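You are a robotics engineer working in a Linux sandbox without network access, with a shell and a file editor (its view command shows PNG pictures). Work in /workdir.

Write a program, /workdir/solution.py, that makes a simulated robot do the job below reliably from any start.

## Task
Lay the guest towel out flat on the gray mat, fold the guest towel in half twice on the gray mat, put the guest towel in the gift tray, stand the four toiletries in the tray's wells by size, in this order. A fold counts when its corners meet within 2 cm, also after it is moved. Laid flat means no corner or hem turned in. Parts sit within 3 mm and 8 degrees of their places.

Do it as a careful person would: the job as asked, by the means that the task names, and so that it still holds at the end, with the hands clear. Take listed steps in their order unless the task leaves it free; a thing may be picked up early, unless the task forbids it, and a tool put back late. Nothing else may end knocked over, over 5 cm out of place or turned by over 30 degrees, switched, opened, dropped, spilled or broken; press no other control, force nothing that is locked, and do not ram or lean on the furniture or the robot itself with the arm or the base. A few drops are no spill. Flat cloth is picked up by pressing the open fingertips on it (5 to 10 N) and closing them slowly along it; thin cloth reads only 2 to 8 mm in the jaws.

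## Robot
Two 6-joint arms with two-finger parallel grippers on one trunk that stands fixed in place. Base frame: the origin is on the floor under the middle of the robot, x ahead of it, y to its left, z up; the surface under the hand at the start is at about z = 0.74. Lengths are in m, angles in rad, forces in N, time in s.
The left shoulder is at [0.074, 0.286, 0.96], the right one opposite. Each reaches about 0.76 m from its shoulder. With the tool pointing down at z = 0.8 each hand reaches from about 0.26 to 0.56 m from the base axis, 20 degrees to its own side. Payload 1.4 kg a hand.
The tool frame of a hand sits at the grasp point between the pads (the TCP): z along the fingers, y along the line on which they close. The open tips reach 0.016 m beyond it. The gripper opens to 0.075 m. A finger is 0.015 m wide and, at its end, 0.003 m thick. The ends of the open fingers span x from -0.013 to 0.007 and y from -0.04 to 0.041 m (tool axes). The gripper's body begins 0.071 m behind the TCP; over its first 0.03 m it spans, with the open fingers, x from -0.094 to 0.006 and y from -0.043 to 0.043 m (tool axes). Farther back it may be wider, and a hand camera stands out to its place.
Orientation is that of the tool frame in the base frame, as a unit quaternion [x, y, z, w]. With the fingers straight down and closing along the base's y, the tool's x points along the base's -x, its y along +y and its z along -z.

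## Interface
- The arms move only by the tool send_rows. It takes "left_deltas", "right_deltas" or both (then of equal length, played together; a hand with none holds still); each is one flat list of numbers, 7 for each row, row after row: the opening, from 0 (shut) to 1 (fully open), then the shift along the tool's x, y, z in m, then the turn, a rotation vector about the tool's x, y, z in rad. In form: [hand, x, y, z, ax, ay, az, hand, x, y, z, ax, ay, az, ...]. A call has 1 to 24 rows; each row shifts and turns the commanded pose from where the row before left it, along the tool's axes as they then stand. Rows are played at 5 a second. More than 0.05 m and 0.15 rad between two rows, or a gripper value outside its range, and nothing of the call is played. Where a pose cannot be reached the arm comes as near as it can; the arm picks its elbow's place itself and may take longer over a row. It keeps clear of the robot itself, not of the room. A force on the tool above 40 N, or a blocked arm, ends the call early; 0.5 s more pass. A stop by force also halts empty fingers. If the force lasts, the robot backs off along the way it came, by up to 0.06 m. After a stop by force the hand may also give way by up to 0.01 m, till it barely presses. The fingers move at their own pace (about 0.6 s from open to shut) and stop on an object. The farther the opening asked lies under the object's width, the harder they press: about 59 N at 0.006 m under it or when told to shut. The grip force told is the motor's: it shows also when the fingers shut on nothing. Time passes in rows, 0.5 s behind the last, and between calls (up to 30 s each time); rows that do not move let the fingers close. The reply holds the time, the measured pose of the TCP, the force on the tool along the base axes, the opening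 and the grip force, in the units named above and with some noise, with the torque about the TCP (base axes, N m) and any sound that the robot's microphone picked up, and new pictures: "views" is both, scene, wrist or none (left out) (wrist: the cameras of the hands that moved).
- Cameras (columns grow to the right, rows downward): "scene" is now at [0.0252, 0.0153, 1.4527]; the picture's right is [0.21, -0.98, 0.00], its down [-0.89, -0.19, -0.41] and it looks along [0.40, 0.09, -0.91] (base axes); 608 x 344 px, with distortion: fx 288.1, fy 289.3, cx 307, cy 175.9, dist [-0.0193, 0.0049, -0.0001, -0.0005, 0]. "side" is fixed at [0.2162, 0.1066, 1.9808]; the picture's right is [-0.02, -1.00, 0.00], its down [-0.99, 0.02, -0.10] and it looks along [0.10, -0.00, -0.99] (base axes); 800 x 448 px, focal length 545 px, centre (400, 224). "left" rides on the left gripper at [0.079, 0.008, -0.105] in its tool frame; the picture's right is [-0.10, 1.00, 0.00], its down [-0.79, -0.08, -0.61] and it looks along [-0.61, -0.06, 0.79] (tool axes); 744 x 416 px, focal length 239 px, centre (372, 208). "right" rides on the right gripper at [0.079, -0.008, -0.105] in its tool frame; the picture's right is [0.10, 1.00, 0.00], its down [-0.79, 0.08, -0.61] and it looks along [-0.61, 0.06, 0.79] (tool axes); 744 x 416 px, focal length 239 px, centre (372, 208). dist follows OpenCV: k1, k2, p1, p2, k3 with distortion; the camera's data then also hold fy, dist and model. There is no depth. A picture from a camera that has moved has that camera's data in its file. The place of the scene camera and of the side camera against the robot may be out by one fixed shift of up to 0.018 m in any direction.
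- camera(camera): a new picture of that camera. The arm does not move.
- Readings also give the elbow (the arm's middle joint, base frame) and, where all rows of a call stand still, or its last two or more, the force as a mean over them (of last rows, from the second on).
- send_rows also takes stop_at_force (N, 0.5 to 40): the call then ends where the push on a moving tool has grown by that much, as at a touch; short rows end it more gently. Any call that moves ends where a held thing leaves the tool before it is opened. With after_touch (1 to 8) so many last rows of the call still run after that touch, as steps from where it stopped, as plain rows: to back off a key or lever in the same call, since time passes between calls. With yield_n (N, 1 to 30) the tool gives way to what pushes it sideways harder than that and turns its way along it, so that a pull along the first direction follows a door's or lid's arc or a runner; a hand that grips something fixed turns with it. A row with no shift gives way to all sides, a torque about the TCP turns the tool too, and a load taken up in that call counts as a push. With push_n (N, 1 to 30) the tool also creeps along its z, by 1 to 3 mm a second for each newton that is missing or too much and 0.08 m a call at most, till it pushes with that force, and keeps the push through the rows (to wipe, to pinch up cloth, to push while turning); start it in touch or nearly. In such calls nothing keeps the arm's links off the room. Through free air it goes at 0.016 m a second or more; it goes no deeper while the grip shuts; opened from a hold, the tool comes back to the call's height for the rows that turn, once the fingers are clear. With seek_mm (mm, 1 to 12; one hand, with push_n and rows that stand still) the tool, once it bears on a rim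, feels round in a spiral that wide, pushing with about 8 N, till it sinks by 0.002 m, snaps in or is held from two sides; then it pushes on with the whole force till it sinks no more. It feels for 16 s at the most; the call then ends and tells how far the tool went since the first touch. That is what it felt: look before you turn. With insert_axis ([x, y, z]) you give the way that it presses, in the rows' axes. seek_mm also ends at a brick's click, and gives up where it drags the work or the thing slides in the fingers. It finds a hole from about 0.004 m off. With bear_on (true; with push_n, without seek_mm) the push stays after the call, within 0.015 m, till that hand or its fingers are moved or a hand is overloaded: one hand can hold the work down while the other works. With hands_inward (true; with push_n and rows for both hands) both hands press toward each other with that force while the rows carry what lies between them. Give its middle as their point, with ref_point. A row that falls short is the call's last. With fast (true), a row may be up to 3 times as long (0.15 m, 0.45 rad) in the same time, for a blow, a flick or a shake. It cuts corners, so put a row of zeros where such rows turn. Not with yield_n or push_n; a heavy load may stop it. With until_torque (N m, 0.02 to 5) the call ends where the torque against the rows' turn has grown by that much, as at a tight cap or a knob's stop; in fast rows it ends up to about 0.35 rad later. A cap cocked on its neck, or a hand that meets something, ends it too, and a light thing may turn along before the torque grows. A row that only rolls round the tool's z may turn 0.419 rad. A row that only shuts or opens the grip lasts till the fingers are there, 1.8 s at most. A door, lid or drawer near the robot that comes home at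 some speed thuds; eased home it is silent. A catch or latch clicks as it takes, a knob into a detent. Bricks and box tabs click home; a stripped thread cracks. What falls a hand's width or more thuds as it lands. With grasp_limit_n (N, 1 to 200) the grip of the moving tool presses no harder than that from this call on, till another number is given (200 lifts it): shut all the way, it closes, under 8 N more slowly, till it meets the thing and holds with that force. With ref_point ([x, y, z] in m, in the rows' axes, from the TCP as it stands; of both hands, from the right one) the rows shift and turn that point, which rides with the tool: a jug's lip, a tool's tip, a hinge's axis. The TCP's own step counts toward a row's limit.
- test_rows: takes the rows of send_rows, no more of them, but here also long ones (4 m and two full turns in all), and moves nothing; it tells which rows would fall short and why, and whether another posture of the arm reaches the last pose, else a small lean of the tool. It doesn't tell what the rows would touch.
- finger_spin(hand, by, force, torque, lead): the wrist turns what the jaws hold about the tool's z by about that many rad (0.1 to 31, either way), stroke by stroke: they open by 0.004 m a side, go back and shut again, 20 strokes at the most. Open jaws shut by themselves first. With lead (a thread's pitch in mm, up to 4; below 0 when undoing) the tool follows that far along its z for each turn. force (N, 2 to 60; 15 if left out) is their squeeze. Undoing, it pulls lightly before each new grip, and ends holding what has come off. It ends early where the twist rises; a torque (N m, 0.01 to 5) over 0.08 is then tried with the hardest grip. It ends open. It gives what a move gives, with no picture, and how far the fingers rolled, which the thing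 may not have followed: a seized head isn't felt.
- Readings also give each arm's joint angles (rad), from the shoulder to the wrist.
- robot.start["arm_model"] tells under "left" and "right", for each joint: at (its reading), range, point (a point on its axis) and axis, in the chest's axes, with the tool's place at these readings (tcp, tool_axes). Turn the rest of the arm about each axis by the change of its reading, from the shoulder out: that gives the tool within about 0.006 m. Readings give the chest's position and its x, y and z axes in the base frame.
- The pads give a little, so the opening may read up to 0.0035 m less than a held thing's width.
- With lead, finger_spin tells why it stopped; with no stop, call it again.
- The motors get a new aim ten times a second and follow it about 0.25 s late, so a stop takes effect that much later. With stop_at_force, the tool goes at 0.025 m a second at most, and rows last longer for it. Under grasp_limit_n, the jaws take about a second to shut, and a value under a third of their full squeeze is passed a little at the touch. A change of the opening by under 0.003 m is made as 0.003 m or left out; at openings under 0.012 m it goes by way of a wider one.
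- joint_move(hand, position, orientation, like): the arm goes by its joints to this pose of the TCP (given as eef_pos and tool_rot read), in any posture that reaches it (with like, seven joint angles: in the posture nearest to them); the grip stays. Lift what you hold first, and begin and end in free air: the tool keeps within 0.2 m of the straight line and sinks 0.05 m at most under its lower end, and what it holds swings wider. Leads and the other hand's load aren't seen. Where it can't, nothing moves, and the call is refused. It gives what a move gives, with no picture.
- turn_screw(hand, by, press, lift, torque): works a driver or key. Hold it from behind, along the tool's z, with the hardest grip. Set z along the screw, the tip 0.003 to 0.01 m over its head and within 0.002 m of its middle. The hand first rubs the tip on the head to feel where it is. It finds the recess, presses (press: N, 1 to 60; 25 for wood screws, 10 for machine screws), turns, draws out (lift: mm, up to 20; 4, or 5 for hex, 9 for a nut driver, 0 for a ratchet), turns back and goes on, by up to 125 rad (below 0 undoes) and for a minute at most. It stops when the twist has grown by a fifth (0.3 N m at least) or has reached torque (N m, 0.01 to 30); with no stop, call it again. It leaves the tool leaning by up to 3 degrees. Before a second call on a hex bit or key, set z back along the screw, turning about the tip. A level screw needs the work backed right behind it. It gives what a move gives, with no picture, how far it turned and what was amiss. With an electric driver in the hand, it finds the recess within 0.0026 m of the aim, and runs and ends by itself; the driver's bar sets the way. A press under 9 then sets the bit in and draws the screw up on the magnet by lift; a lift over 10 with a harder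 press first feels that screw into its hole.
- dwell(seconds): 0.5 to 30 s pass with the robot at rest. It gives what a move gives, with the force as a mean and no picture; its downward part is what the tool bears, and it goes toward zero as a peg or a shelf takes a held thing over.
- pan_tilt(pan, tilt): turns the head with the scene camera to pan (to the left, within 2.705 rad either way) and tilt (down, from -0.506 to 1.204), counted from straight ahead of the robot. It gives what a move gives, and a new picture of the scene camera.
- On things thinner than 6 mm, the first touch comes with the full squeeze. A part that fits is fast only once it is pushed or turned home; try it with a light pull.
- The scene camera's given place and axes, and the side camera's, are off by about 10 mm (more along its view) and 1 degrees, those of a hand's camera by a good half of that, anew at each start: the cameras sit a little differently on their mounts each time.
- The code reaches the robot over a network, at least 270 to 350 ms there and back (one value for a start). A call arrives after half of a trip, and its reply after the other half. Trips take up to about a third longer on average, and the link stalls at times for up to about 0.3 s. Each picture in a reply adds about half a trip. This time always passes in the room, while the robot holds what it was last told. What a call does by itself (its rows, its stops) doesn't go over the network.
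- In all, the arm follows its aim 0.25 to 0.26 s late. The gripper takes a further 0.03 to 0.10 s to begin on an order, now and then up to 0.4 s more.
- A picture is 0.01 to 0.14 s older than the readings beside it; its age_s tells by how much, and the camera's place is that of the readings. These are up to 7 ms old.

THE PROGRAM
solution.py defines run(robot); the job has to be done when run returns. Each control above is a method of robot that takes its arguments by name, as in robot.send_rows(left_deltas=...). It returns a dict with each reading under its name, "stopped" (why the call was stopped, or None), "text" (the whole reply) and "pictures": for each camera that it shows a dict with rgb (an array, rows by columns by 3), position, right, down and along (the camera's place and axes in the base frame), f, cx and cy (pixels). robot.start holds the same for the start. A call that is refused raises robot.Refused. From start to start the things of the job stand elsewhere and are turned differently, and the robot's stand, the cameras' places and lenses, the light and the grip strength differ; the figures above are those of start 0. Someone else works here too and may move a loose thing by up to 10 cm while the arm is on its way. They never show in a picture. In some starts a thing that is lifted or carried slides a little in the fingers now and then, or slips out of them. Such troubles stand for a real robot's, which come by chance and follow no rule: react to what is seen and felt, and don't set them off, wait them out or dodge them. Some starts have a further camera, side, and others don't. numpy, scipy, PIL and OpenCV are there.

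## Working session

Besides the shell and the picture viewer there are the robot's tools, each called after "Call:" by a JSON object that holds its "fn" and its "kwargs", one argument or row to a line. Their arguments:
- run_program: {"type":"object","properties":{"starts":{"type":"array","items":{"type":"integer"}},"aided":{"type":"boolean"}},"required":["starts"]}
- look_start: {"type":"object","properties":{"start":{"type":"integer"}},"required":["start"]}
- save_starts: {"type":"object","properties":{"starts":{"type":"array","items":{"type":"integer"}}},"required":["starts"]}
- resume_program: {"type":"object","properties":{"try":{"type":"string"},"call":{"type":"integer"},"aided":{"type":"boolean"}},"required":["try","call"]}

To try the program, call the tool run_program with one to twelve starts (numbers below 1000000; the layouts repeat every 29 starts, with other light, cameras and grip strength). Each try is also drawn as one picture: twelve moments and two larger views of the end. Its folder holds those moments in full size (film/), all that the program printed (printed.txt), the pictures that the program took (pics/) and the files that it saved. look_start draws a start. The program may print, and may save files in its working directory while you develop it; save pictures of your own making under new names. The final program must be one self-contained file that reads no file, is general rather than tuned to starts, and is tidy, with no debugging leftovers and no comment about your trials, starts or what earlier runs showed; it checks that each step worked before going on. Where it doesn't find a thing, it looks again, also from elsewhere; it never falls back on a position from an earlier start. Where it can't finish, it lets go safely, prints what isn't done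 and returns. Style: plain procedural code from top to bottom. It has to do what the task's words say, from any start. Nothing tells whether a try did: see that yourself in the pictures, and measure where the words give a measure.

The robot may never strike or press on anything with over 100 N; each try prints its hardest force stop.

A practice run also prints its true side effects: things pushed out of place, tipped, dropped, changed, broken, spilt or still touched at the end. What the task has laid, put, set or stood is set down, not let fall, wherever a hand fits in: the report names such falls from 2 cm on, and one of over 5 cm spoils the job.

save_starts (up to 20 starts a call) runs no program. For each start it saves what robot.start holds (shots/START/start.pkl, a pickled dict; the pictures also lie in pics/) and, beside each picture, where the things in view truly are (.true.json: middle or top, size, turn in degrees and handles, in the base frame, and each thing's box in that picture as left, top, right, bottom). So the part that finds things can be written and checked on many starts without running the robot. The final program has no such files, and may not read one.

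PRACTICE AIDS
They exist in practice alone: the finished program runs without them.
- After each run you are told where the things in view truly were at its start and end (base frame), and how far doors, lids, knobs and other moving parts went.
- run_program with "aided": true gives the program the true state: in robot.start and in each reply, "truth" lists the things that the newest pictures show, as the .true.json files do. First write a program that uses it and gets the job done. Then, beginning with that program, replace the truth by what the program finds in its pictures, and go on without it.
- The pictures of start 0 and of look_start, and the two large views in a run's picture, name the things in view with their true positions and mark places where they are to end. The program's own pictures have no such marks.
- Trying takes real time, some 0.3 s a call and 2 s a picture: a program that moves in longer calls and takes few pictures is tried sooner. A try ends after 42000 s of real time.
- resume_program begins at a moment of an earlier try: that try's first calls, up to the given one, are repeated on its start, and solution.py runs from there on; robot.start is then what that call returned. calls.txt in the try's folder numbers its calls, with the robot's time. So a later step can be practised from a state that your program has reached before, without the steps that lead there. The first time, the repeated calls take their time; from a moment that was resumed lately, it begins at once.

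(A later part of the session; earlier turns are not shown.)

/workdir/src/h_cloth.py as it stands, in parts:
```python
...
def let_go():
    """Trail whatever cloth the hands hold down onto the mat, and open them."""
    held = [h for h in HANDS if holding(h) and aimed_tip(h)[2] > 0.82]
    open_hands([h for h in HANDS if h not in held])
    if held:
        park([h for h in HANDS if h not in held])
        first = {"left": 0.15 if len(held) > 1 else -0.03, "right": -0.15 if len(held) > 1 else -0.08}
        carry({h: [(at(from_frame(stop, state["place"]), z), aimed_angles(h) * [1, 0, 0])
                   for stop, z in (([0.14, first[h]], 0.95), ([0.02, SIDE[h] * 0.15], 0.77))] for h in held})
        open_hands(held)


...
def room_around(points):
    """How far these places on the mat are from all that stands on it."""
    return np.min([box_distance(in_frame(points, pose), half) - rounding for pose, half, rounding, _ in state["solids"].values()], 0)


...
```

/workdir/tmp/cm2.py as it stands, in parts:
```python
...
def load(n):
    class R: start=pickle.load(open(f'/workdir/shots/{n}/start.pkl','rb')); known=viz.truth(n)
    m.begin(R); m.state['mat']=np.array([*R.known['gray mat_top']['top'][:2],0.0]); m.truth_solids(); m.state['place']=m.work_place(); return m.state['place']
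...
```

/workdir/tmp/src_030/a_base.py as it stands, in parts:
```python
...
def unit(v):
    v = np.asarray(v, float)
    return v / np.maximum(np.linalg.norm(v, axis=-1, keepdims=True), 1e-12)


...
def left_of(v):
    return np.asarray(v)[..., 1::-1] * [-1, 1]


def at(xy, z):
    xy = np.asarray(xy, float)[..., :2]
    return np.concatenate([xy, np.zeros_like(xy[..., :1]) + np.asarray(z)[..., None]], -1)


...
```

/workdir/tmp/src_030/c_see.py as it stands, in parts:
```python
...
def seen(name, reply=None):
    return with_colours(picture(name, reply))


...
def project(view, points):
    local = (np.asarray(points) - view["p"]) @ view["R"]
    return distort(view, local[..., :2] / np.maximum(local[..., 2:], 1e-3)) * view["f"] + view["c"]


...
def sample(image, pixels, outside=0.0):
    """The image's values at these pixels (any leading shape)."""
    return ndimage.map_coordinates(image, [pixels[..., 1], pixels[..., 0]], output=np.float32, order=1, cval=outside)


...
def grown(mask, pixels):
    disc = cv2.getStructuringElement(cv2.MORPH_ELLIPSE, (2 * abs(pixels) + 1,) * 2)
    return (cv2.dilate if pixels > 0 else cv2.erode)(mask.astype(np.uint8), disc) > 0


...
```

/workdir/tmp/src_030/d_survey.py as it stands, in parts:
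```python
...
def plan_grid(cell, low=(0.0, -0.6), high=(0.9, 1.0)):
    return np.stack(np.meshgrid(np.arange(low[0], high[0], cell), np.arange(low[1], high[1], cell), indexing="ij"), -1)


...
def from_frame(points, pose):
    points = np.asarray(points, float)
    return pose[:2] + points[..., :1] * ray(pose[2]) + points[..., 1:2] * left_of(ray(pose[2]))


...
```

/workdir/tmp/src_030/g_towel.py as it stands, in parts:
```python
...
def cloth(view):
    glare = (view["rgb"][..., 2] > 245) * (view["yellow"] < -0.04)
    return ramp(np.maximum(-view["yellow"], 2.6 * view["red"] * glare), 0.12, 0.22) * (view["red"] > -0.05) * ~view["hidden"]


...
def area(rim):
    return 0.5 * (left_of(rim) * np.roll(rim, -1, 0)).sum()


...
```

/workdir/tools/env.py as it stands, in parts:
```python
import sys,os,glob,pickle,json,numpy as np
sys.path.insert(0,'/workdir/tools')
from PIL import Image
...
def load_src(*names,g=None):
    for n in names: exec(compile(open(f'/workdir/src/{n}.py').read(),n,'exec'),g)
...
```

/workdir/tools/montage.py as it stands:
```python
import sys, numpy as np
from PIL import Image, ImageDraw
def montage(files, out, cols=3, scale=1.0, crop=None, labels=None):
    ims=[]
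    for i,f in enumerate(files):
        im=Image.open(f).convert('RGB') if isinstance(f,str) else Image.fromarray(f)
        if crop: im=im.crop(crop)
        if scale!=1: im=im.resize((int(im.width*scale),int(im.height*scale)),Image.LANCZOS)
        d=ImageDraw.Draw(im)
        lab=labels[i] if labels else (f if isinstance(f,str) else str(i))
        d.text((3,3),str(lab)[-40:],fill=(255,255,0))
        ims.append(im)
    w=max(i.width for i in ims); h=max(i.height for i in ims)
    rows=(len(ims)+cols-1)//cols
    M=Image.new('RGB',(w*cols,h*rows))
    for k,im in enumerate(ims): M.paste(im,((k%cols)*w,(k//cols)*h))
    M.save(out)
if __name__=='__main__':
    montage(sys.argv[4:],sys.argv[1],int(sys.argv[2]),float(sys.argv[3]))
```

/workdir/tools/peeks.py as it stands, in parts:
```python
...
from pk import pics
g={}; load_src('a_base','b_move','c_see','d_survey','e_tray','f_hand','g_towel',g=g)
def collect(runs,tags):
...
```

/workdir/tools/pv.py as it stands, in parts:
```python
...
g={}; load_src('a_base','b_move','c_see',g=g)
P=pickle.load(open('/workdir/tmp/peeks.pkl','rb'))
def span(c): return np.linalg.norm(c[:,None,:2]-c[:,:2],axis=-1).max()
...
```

View /workdir/tmp/a.png

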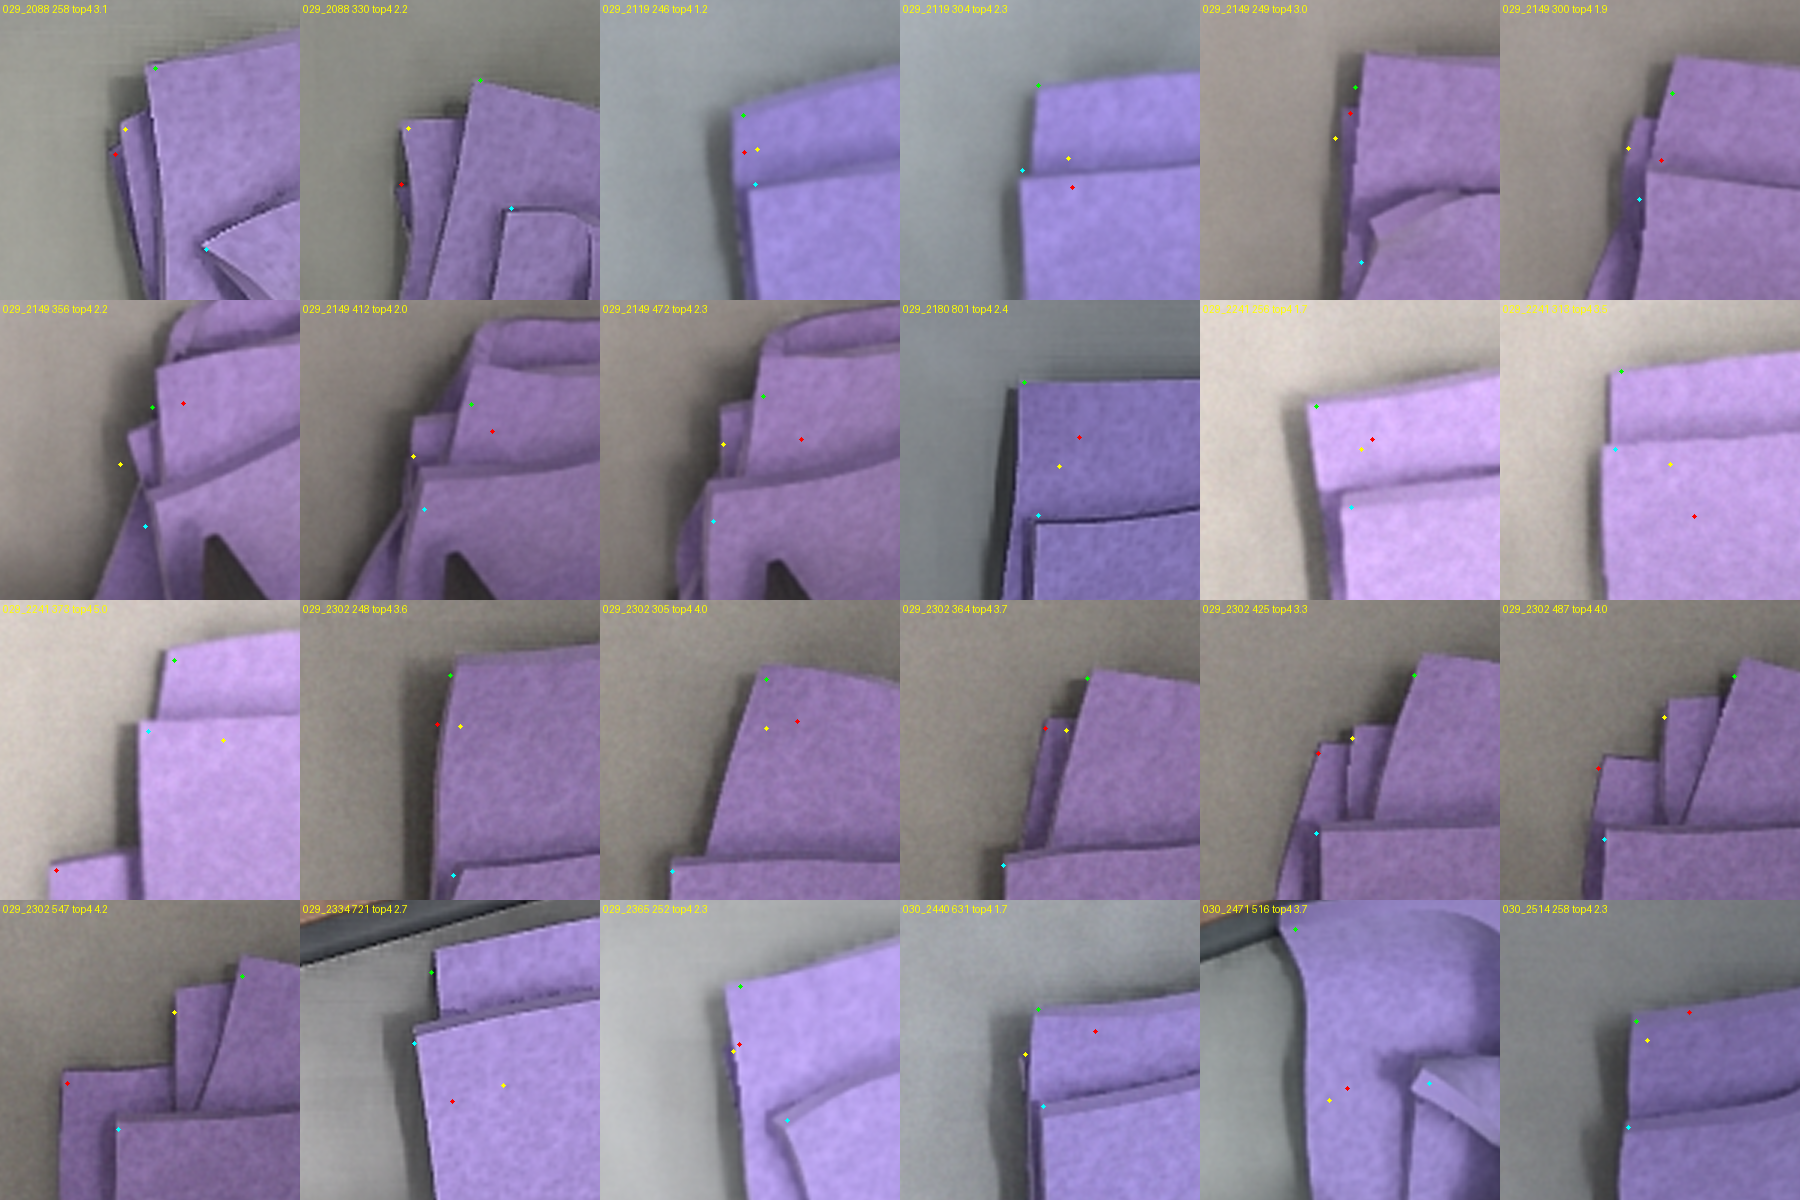

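```bash
mkdir -p /workdir/tmp && cd /workdir && cat > tmp/vis.py <<'EOF'
CELL = 0.00075

def line_strength(light, slopes, span):
    """How strongly a picture shows edges that run across its rows, summed along straight pieces."""
    best = np.zeros(light.shape, np.float32)
    v, u = np.meshgrid(np.arange(-span, span + 1), np.arange(-span, span + 1))
    for slope in slopes:
        across, along = u * np.cos(slope) + v * np.sin(slope), v * np.cos(slope) - u * np.sin(slope)
        bell = np.exp(-0.5 * (across / P_BLUR) ** 2 - 0.5 * (along / (0.5 * span)) ** 2)
        odd = across * bell
        best = np.maximum(best, np.abs(cv2.filter2D(light, -1, (2 * odd / np.abs(odd).sum()).astype(np.float32))))
    return best

def first_edge(strength, rows, start):
    """The straight line on which most of these rows first meet an edge, going outward: its place at row zero, and its slope."""
    part = strength[start:, rows]
    peak = (part > P_THR) & (part >= ndimage.maximum_filter1d(part, 5, axis=0))
    found = peak.any(0)
    places, rows = start + peak.argmax(0)[found], rows[found]
    return places, rows

def stack(view, pose, z, debug=None):
    grid = plan_grid(CELL, (-0.085, -0.085), (0.045, 0.045))
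    pixels = project(view, at(from_frame(grid, pose), z))
    on = sample(cloth(view), pixels)
    light = sample(view["light"], pixels)
    return grid, on, light
EOF
cat > tmp/v2.py <<'EOF'
import sys,pickle,cv2,numpy as np
sys.path.insert(0,'/workdir/tools')
from env import *
g={}; load_src('a_base','b_move','c_see','d_survey','e_tray','f_hand','g_towel',g=g)
exec(open('/workdir/tmp/vis.py').read(),g); g.update(P_BLUR=1.3,P_THR=0.05)
P=pickle.load(open('/workdir/tmp/peeks.pkl','rb'))
def span(c): return np.linalg.norm(c[:,None,:2]-c[:,:2],axis=-1).max()
S=[p for p in P if p['tag']==sys.argv[1] and p['run'][:3] in ('028','029','030') and span(p['c'])<0.045]
print(len(S)); ims,labs=[],[]
for p in S[int(sys.argv[2]):int(sys.argv[2])+15]:
    g['state'].update(cast=p['cast'])
    v=g['with_colours']({**p['view'],'rgb':np.array(Image.open(p['view']['file']).convert('RGB'))})
    pose,half=p['pose']; fr=np.append(g['from_frame'](half,pose),pose[2]); z=(0.7565 if p['c'][:,2].min()>0.755 else 0.7413)+0.02
    grid,on,light=g['stack'](v,fr,z)
    sl=np.linspace(-0.5,0.5,9)
    A=g['line_strength'](light,sl,14); B=g['line_strength'](light.T.copy(),sl,14).T
    im=np.dstack([np.clip((light-light[on>0.5].mean())*400+128,0,255)]*3).astype(np.uint8)
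    e=np.dstack([np.clip(A*2000,0,255),np.clip(B*2000,0,255),on*60]).astype(np.uint8)
    both=cv2.resize(np.hstack([im,e]),None,fx=1.7,fy=1.7)
    for q,col in zip(g['in_frame'](p['c'],fr),[(255,0,0),(255,255,0),(0,255,0),(0,255,255)]): cv2.circle(both,tuple(np.round((q[::-1]+0.085)/0.00075*1.7).astype(int)),2,col,-1)
    ims.append(both); labs.append(f"{p['run'][:3]}_{p['run'][9:]} {p['t']} z4 {100*(p['c'][3,2]-z+0.02):.1f}")
montage(ims,'/workdir/tmp/a.png',3,labels=labs)
EOF
python3 tmp/v2.py top4 22
```

```text
65
```

View /workdir/tmp/a.png

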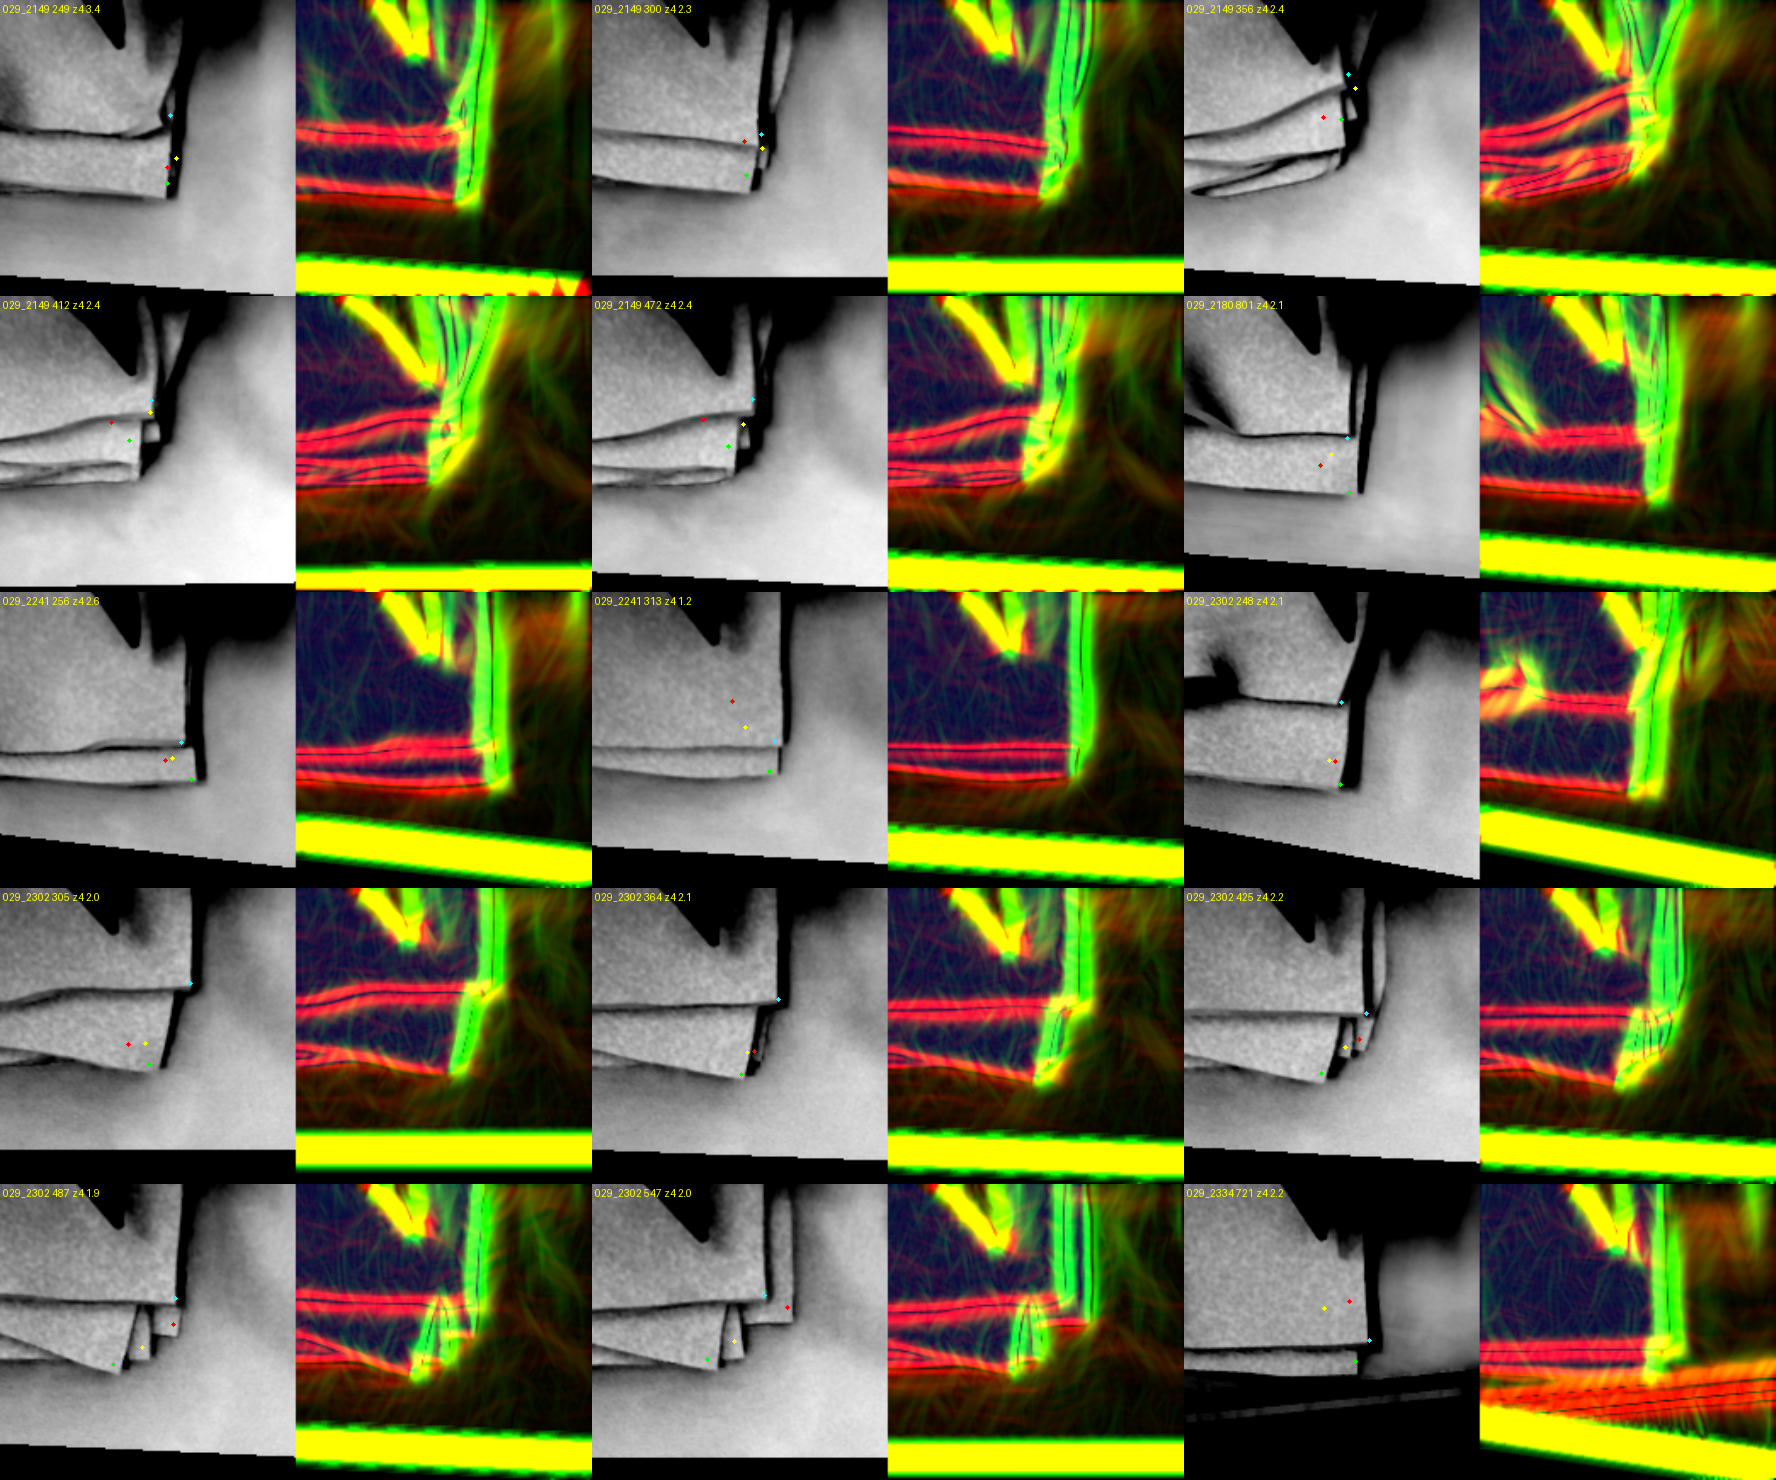

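```bash
cd /workdir && cat > tmp/vis.py <<'EOF'
FINE = 0.00075

def steps_along(light):
    """How sharply a picture changes from row to row, along the straight piece that shows it best."""
    v, u = np.meshgrid(np.arange(-14, 15), np.arange(-14, 15))
    found = []
    for slope in np.linspace(-0.6, 0.6, 11):
        across, along = u * np.cos(slope) + v * np.sin(slope), v * np.cos(slope) - u * np.sin(slope)
        odd = across * np.exp(-0.5 * (across / P_BLUR) ** 2 - 0.5 * (along / P_LEN) ** 2)
        found.append(np.abs(cv2.filter2D(light, -1, (2 * odd / np.abs(odd).sum()).astype(np.float32))))
    return np.max(found, 0)

def stack(view, pose, z, debug=None):
    grid = plan_grid(FINE, (-0.085, -0.085), (0.04, 0.04))
    pixels = project(view, at(from_frame(grid, pose), z))
    on = grown(grown(sample(cloth(view), pixels) > 0.5, 2), -2)
    light = sample(view["light"], pixels)
    steps = steps_along(light), steps_along(light.T.copy()).T
    strength = np.maximum(*steps)
    limit = max(P_MIN, P_K * np.percentile(strength[grown(on, -4)], 30))
    labels, count = ndimage.label(grown(on & (strength < limit), -1))
    inner = labels[(grid < -0.025).all(-1) & (labels > 0)]
    if len(inner) < 500:
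        return None
    top = labels == np.bincount(inner).argmax()
    i, j = np.unravel_index(np.argmax(np.where(top, grid.sum(-1), -1)), top.shape)
    runs = steps[0][i:, max(j - 4, 0):j + 1].mean(1), steps[1][max(i - 4, 0):i + 1, j:].mean(0)
    corner = grid[i, j] + FINE * np.array([np.argmax((run > limit) & (run >= np.roll(run, -1))) for run in runs])
    rim = max(cv2.findContours(grown(grown(on, -1), 1).astype(np.uint8), cv2.RETR_EXTERNAL, cv2.CHAIN_APPROX_NONE)[0], key=cv2.contourArea)[:, 0, ::-1]
    rim = grid[rim[:, 0], rim[:, 1]]
    rim = rim if area(rim) > 0 else rim[::-1]
    on_, back = unit(np.roll(rim, -P_SPAN, 0) - rim), unit(np.roll(rim, P_SPAN, 0) - rim)
    angle = np.arctan2((left_of(on_) * back).sum(1), (on_ * back).sum(1)) % (2 * np.pi)
    sharp = (angle == ndimage.minimum_filter1d(angle, P_SPAN, mode="wrap")) & (angle < P_ANG) & (rim > -0.045).all(1) & ((on_ + back).max(1) < 0.2)
    outer = np.vstack([rim[sharp], rim[np.argmax(rim.sum(1))]])
    if debug is not None: debug.update(light=light, on=on, top=top, limit=limit, strength=strength)
    return corner, outer
EOF
cat > tmp/v2.py <<'EOF'
import sys,pickle,cv2,numpy as np
sys.path.insert(0,'/workdir/tools')
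from env import *
np.set_printoptions(precision=1,suppress=True,linewidth=200)
g={}; load_src('a_base','b_move','c_see','d_survey','e_tray','f_hand','g_towel',g=g)
exec(open('/workdir/tmp/vis.py').read(),g); g.update(P_BLUR=1.2,P_LEN=6,P_MIN=0.012,P_K=3.0,P_SPAN=7,P_ANG=2.15)
for a in sys.argv[3:]: exec(a,g)
P=pickle.load(open('/workdir/tmp/peeks.pkl','rb'))
def span(c): return np.linalg.norm(c[:,None,:2]-c[:,:2],axis=-1).max()
S=[p for p in P if p['tag']==sys.argv[1] and p['run'][:3] in ('028','029','030') and span(p['c'])<0.045]
print(len(S)); ims,labs=[],[]; rows=[]
for p in S:
    g['state'].update(cast=p['cast'])
    v=g['with_colours']({**p['view'],'rgb':np.array(Image.open(p['view']['file']).convert('RGB'))})
    pose,half=p['pose']; fr=np.append(g['from_frame'](half,pose),pose[2]); z=(0.7565 if p['c'][:,2].min()>0.755 else 0.7413)+0.018
    d={}; r=g['stack'](v,fr,z,d); T=g['in_frame'](p['c'],fr)
    if r is None: print('none',p['run'],p['t']); continue
    corner,outer=r; est=span(np.vstack([corner,outer]))
    vis=[k for k in range(4) if not any((T[k]<T[j]+0.002).all() for j in range(k+1,4))]
    rows.append((est,span(T[vis]),span(T),*(corner-T[3]),d['limit']))
    if eval(sys.argv[2],dict(est=est,vis=span(T[vis]),true=span(T),err=np.linalg.norm(corner-T[3]))):
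        light=d['light']; im=np.dstack([np.clip((light-np.median(light[d['on']]))*300+150,0,255)]*3).astype(np.uint8)
        im[d['top'],2]=255; im[~d['on'],1]//=2
        im=cv2.resize(im,None,fx=1.8,fy=1.8); px=lambda q:tuple(np.round((q[::-1]+0.085)/0.00075*1.8).astype(int))
        for q,col in zip(T,[(255,0,0),(255,255,0),(0,255,0),(0,255,255)]): cv2.circle(im,px(q),2,col,-1)
        cv2.circle(im,px(corner),5,(0,255,255),1)
        for q in outer: cv2.circle(im,px(q),5,(255,255,255),1)
        ims.append(im); labs.append(f"{p['run'][:3]}_{p['run'][9:]} {p['t']} e{100*est:.1f} v{100*span(T[vis]):.1f} t{100*span(T):.1f}")
R=np.array(rows)*1000; e=R[:,0]-R[:,1]
print('est-vis pct',np.percentile(e,[5,16,50,84,95]),'est-true',np.percentile(R[:,0]-R[:,2],[5,16,50,84,95]),'L4 err',np.percentile(R[:,3:5],[16,50,84],axis=0).T,'limit',np.percentile(R[:,5],[5,50,95]))
print(len(ims)); ims and montage(ims[:24],'/workdir/tmp/a.png',6,labels=labs)
EOF
python3 tmp/v2.py top4 "abs(est-vis)>0.0035"
```

```text
65
est-vis pct [-5.5 -1.7  1.9  8.4 36.6] est-true [-21.8  -7.5   0.6   4.5  30.3] L4 err [[-2.7  1.1  6.7]
 [-4.4 -0.6  2.9]] limit [ 39.4  52.1 102.6]
25
```

View /workdir/tmp/a.png

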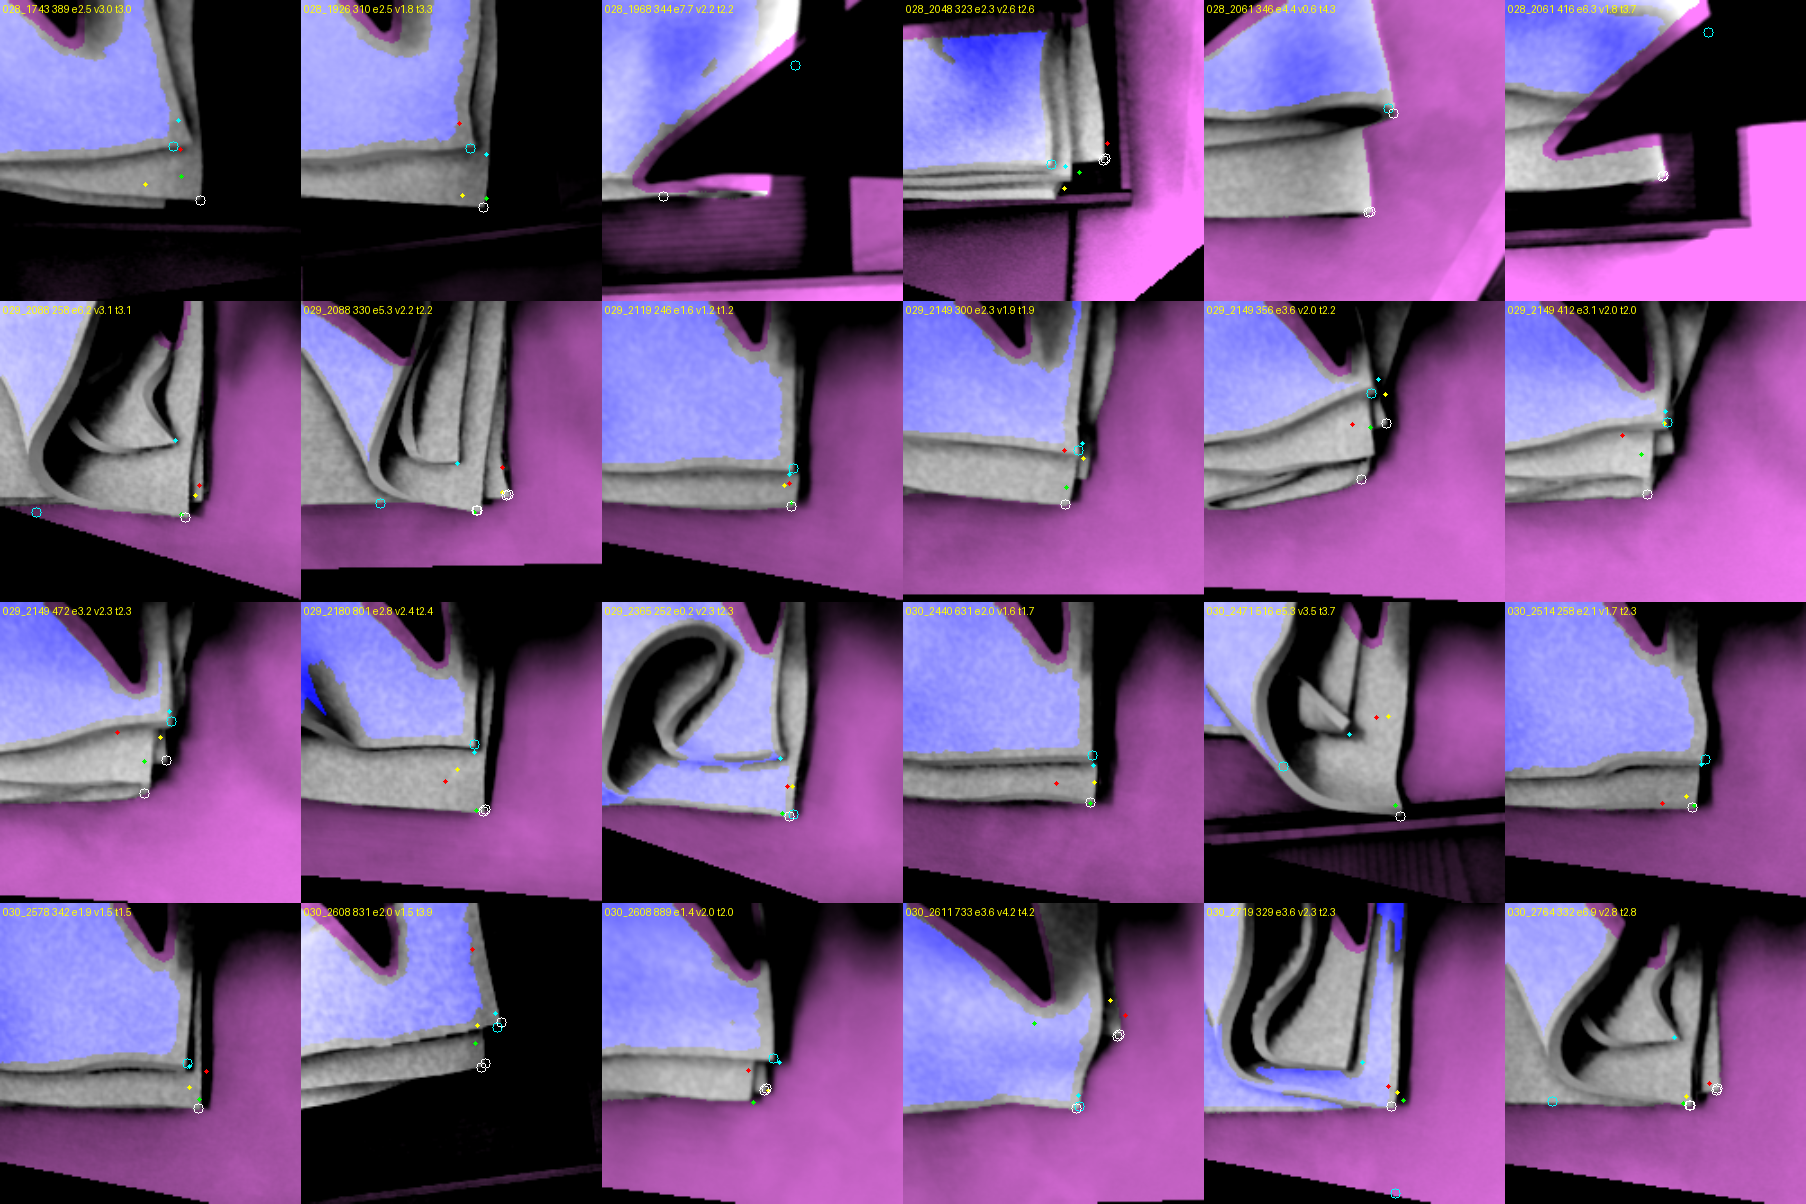

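```bash
cd /workdir && for d in runs/027_* runs/028_*; do grep -vE '^  #' $d/log.txt | grep -A3 -E "after tray" | grep -E "lies|packet" | tr '\n' ' ' | cut -c1-260; echo; done | grep -v '^$'; echo; for d in runs/030_*; do echo "== $d"; grep -vE '^  #' $d/log.txt | grep -E "uneven.*(strip|anyhow)|REDO|FLAT|MISS" | sed -E 's/uneven \[[^]]*\] ([0-9]\.[0-9]{2})[0-9]*/\1/; s/ anyhow//' | tr '\n' ';' | cut -c1-700; echo; done
```

```text
[381] packet [ 0.4409 -0.0095  6.3387] [0.1015 0.0699] [381] lies [0.0001 0.0037] 0.003753838552686517 
[384] packet [0.5468 0.0717 2.9516] [0.1032 0.0753] [384] lies [-0.0112 -0.0058] 0.046642309721991904 [438] packet [0.5408 0.0842 2.9562] [0.1069 0.0715] [438] lies [-0.007  -0.0165] 0.05128273476340084 
[327] packet [ 0.542  -0.0675  6.4251] [0.1019 0.0713] [327] lies [ 0.0211 -0.0164] 0.14038388020008696 
[417] packet [0.3891 0.0497 3.2323] [0.1001 0.0692] [417] lies [ 0.0158 -0.002 ] 0.0954897823267351 
[483] packet [ 0.4178 -0.0754  3.1416] [0.101 0.073] [483] lies [-0.0071  0.    ] 0.004630204954845674 [536] packet [ 0.4115 -0.0767  3.1583] [0.1041 0.0715] [536] lies [-0.0038  0.0014] 0.021295324547207173 
[389] packet [0.5147 0.0487 1.5994] [0.1011 0.0766] [389] lies [-0.0097 -0.0095] 0.07211531564629592 [444] packet [0.5136 0.0542 1.6476] [0.1022 0.0746] [444] lies [-0.0036 -0.0082] 0.12032387642426157 
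[338] packet [ 0.4724 -0.0258  3.18  ] [0.1039 0.0659] [338] lies [-0.0128  0.0155] -0.013357986693073087 [385] packet [ 0.4512 -0.011   3.1648] [0.1013 0.0654] [385] lies [-0.0005 -0.0004] -0.028548890577480446 
[307] packet [ 0.5448 -0.0474  3.3067] [0.1026 0.0684] [307] lies [-0.0061 -0.0061] 0.16491266563860263 [350] packet [ 0.4664 -0.1625  2.7566] [0.0891 0.1535] [350] lies [0.0652 0.1089] -0.3851933013033113 
[338] packet [0.4403 0.1182 2.8198] [0.1007 0.0974] [338] lies [ 0.0995 -0.0246] -0.08524316852649072 
[327] packet [0.2501 0.5582 4.515 ] [0.0743 0.1102] [327] lies [-0.4777 -0.2754] -0.15332255264736006 
[297] packet [0.4145 0.037  3.2018] [0.101  0.0672] [297] lies [-0.0062  0.011 ] 0.06524315549510185 [348] packet [0.3615 0.0338 3.2221] [0.1056 0.0668] [348] lies [0.0437 0.0145] 0.08554591802932121 
[306] packet [0.3957 0.036  3.1416] [0.0984 0.072 ] [306] lies [0.0143 0.0059] -0.1234541292496214 
[339] packet [0.5008 0.0327 1.9636] [0.0998 0.0755] [339] lies [-0.0084 -0.0071] -0.03340776381487931 [383] packet [0.485  0.0775 1.8581] [0.1107 0.0749] [383] lies [ 0.038  -0.0112] -0.13888731879353866 
[320] packet [0.4335 0.4515 4.1162] [0.0714 0.1336] [320] lies [-0.4048 -0.139 ] -0.39284674119319973 
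[318] packet [0.5504 0.0272 4.7748] [0.0996 0.075 ] [318] lies [0.0272 0.0071] -0.05199021841634188 
[411] packet [0.4526 0.0103 6.1815] [0.108  0.0659] [411] lies [0.0001 0.0075] -0.0508720125083304 

== runs/030_start2440
[326] MISS;[525] FLAT;[692] 0.26 strip 0 0;[732] 0.44 strip 0 0;[808] 0.70 strip 1 1;[849] 0.49 strip 0 0;[901] 0.78 strip 1 1;[955] 0.85 strip 2 1;[1007] 0.89 strip 3 1;

== runs/030_start2471
[417] FLAT;[556] MISS;[561] 0.14 0 0;[567] MISS;[570] 0.13 0 0;[577] MISS;[580] 0.14 0 0;[587] MISS;[590] 0.14 0 0;[596] MISS;[600] 0.14 0 0;[641] 0.43 0 0;[694] 0.50 1 1;[746] 0.50 2 1;[797] 0.49 3 2;[830] 0.48 0 2;[889] 0.57 0 0;[942] 0.77 1 1;[994] 0.98 2 1;[1062] 0.97 3 1;

== runs/030_start2514
[154] FLAT;[318] 0.22 strip 0 0;[355] 0.29 strip 0 0;[395] 0.53 strip 0 0;[449] 0.98 strip 1 1;[501] 0.98 strip 2 1;[501] FLAT;[784] 0.19 0 0;[784] MISS;[784] 0.19 0 0;[784] MISS;[784] 0.19 0 0;[784] MISS;[784] 0.19 0 0;[784] MISS;[784] 0.19 0 0;[784] MISS;[784] 0.19 0 0;[784] MISS;[784] 0.19 0 0;[784] MISS;[784] 0.19 0 0;[784] MISS;[784] 0.19 0 0;[784] MISS;[784] 0.19 0 0;[784] MISS;[784] 0.19 0 0;[784] MISS;[784] 0.19 0 0;[784] MISS;[784] 0.19 0 0;[784] MISS;[784] 0.19 0 0;[784] MISS;[784] 0.19 0 0;[784] MISS;[784] 0.19 0 0;[784] MISS;[784] 0.19 0 0;[784] MISS;[784] 0.19 0 0;[784] MISS;[784] 0.19 0 0;[784] MISS;[784] 0.19 0 0;[784] MISS;[784] 0.19 0 0;[784] MISS;[784] 0.19 0 0;[784] MISS;[

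== runs/030_start2546
[483] FLAT;[652] 0.26 0 0;[695] 0.32 0 0;[734] 0.45 0 0;[787] 0.98 1 1;[787] FLAT;

== runs/030_start2578
[180] MISS;[239] FLAT;[402] 0.34 strip 0 0;[444] 0.42 strip 0 0;[495] 0.41 strip 1 1;[537] 0.54 strip 0 1;[590] 0.76 strip 1 1;[643] 0.98 strip 2 1;[682] 0.38 strip 0 0;[723] 0.55 strip 0 0;[776] 0.95 strip 1 1;[776] FLAT;

== runs/030_start2608
[161] FLAT;[336] 0.28 0 0;[378] 0.40 0 0;[419] 0.79 0 0;[463] 0.42 0 0;[517] 0.98 1 1;[517] FLAT;[908] REDO hang;[948] 0.51 0 0;[999] 0.51 1 1;[1053] 0.55 2 2;

== runs/030_start2611
[189] FLAT;[355] MISS;[360] 0.23 0 0;[402] 0.41 0 0;[442] 0.54 0 0;[494] 0.74 1 1;[547] 0.97 2 1;[547] FLAT;[779] 0.26 0 0;[822] 0.43 0 0;[880] 0.61 1 1;[933] 0.97 2 1;[933] FLAT;

== runs/030_start2651
[155] MISS;[323] FLAT;[612] 0.25 0 0;[612] MISS;[612] 0.25 0 0;[612] MISS;[612] 0.25 0 0;[612] MISS;[612] 0.25 0 0;[612] MISS;[612] 0.25 0 0;[612] MISS;[612] 0.25 0 0;[612] MISS;[612] 0.25 0 0;[612] MISS;[612] 0.25 0 0;[612] MISS;[612] 0.25 0 0;[612] MISS;[612] 0.25 0 0;[612] MISS;[612] 0.25 0 0;[612] MISS;[612] 0.25 0 0;[612] MISS;[612] 0.25 0 0;[612] MISS;[612] 0.25 0 0;[612] MISS;[612] 0.25 0 0;[612] MISS;[612] 0.25 0 0;[612] MISS;[612] 0.25 0 0;[612] MISS;[612] 0.25 0 0;[612] MISS;[612] 0.25 0 0;[612] MISS;[612] 0.25 0 0;[612] MISS;[612] 0.25 0 0;[612] MISS;[612] 0.25 0 0;[612] MISS;[612] 0.25 0 0;[612] MISS;[612] 0.25 0 0;[612] MISS;[612] 0.25 0 0;[612] MISS;[612] 0.25 0 0;[612] MISS;[6

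== runs/030_start2681
[157] FLAT;[333] 0.36 strip 0 0;[370] 0.37 strip 0 0;[411] 0.38 strip 0 0;[452] 0.43 strip 0 0;[505] 0.70 strip 1 1;[555] 0.86 strip 2 1;[608] 0.97 strip 3 1;[608] FLAT;[776] 0.34 0 0;[817] 0.30 0 0;[857] 0.53 0 0;[898] 0.51 0 0;[938] 0.55 0 0;[990] 0.89 1 1;[1045] 0.98 2 1;[1045] FLAT;

== runs/030_start2719
[209] FLAT;[387] 0.35 strip 0 0;[426] 0.42 strip 0 0;[478] 0.57 strip 1 1;[518] 0.37 strip 0 0;[557] 0.34 strip 0 0;[618] 0.42 strip 0 0;[643] MISS;[650] 0.38 strip 0 1;[690] 0.42 strip 0 1;[745] 0.72 strip 1 1;[804] 0.66 strip 2 1;[859] 0.70 strip 3 2;[917] 0.67 strip 4 3;[958] 0.38 strip 0 3;[999] 0.34 strip 0 0;[1039] 0.44 strip 0 0;

== runs/030_start2750
[230] FLAT;[408] 0.36 strip 0 0;[451] 0.47 strip 0 0;[509] 0.53 strip 1 1;[564] 0.53 strip 2 1;[608] 0.53 strip 0 1;[650] 0.40 strip 0 0;[690] 0.44 strip 0 0;[813] 0.84 strip 1 1;[859] 0.63 strip 0 0;[888] MISS;[894] 0.74 strip 0 1;[937] 0.36 strip 0 0;[979] 0.42 strip 0 0;[1032] 0.50 strip 1 1;

== runs/030_start2764
[205] FLAT;[392] 0.36 strip 0 0;[431] 0.46 strip 0 0;[466] 0.49 strip 0 0;[511] MISS;[517] 0.48 strip 0 1;[543] MISS;[549] 0.47 strip 0 2;[588] 0.29 strip 0 2;[629] 0.49 strip 0 0;[685] 0.98 strip 1 1;[685] FLAT;[878] REDO hang;[919] 0.35 0 0;[958] 0.38 0 0;[1000] 0.42 0 0;
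```

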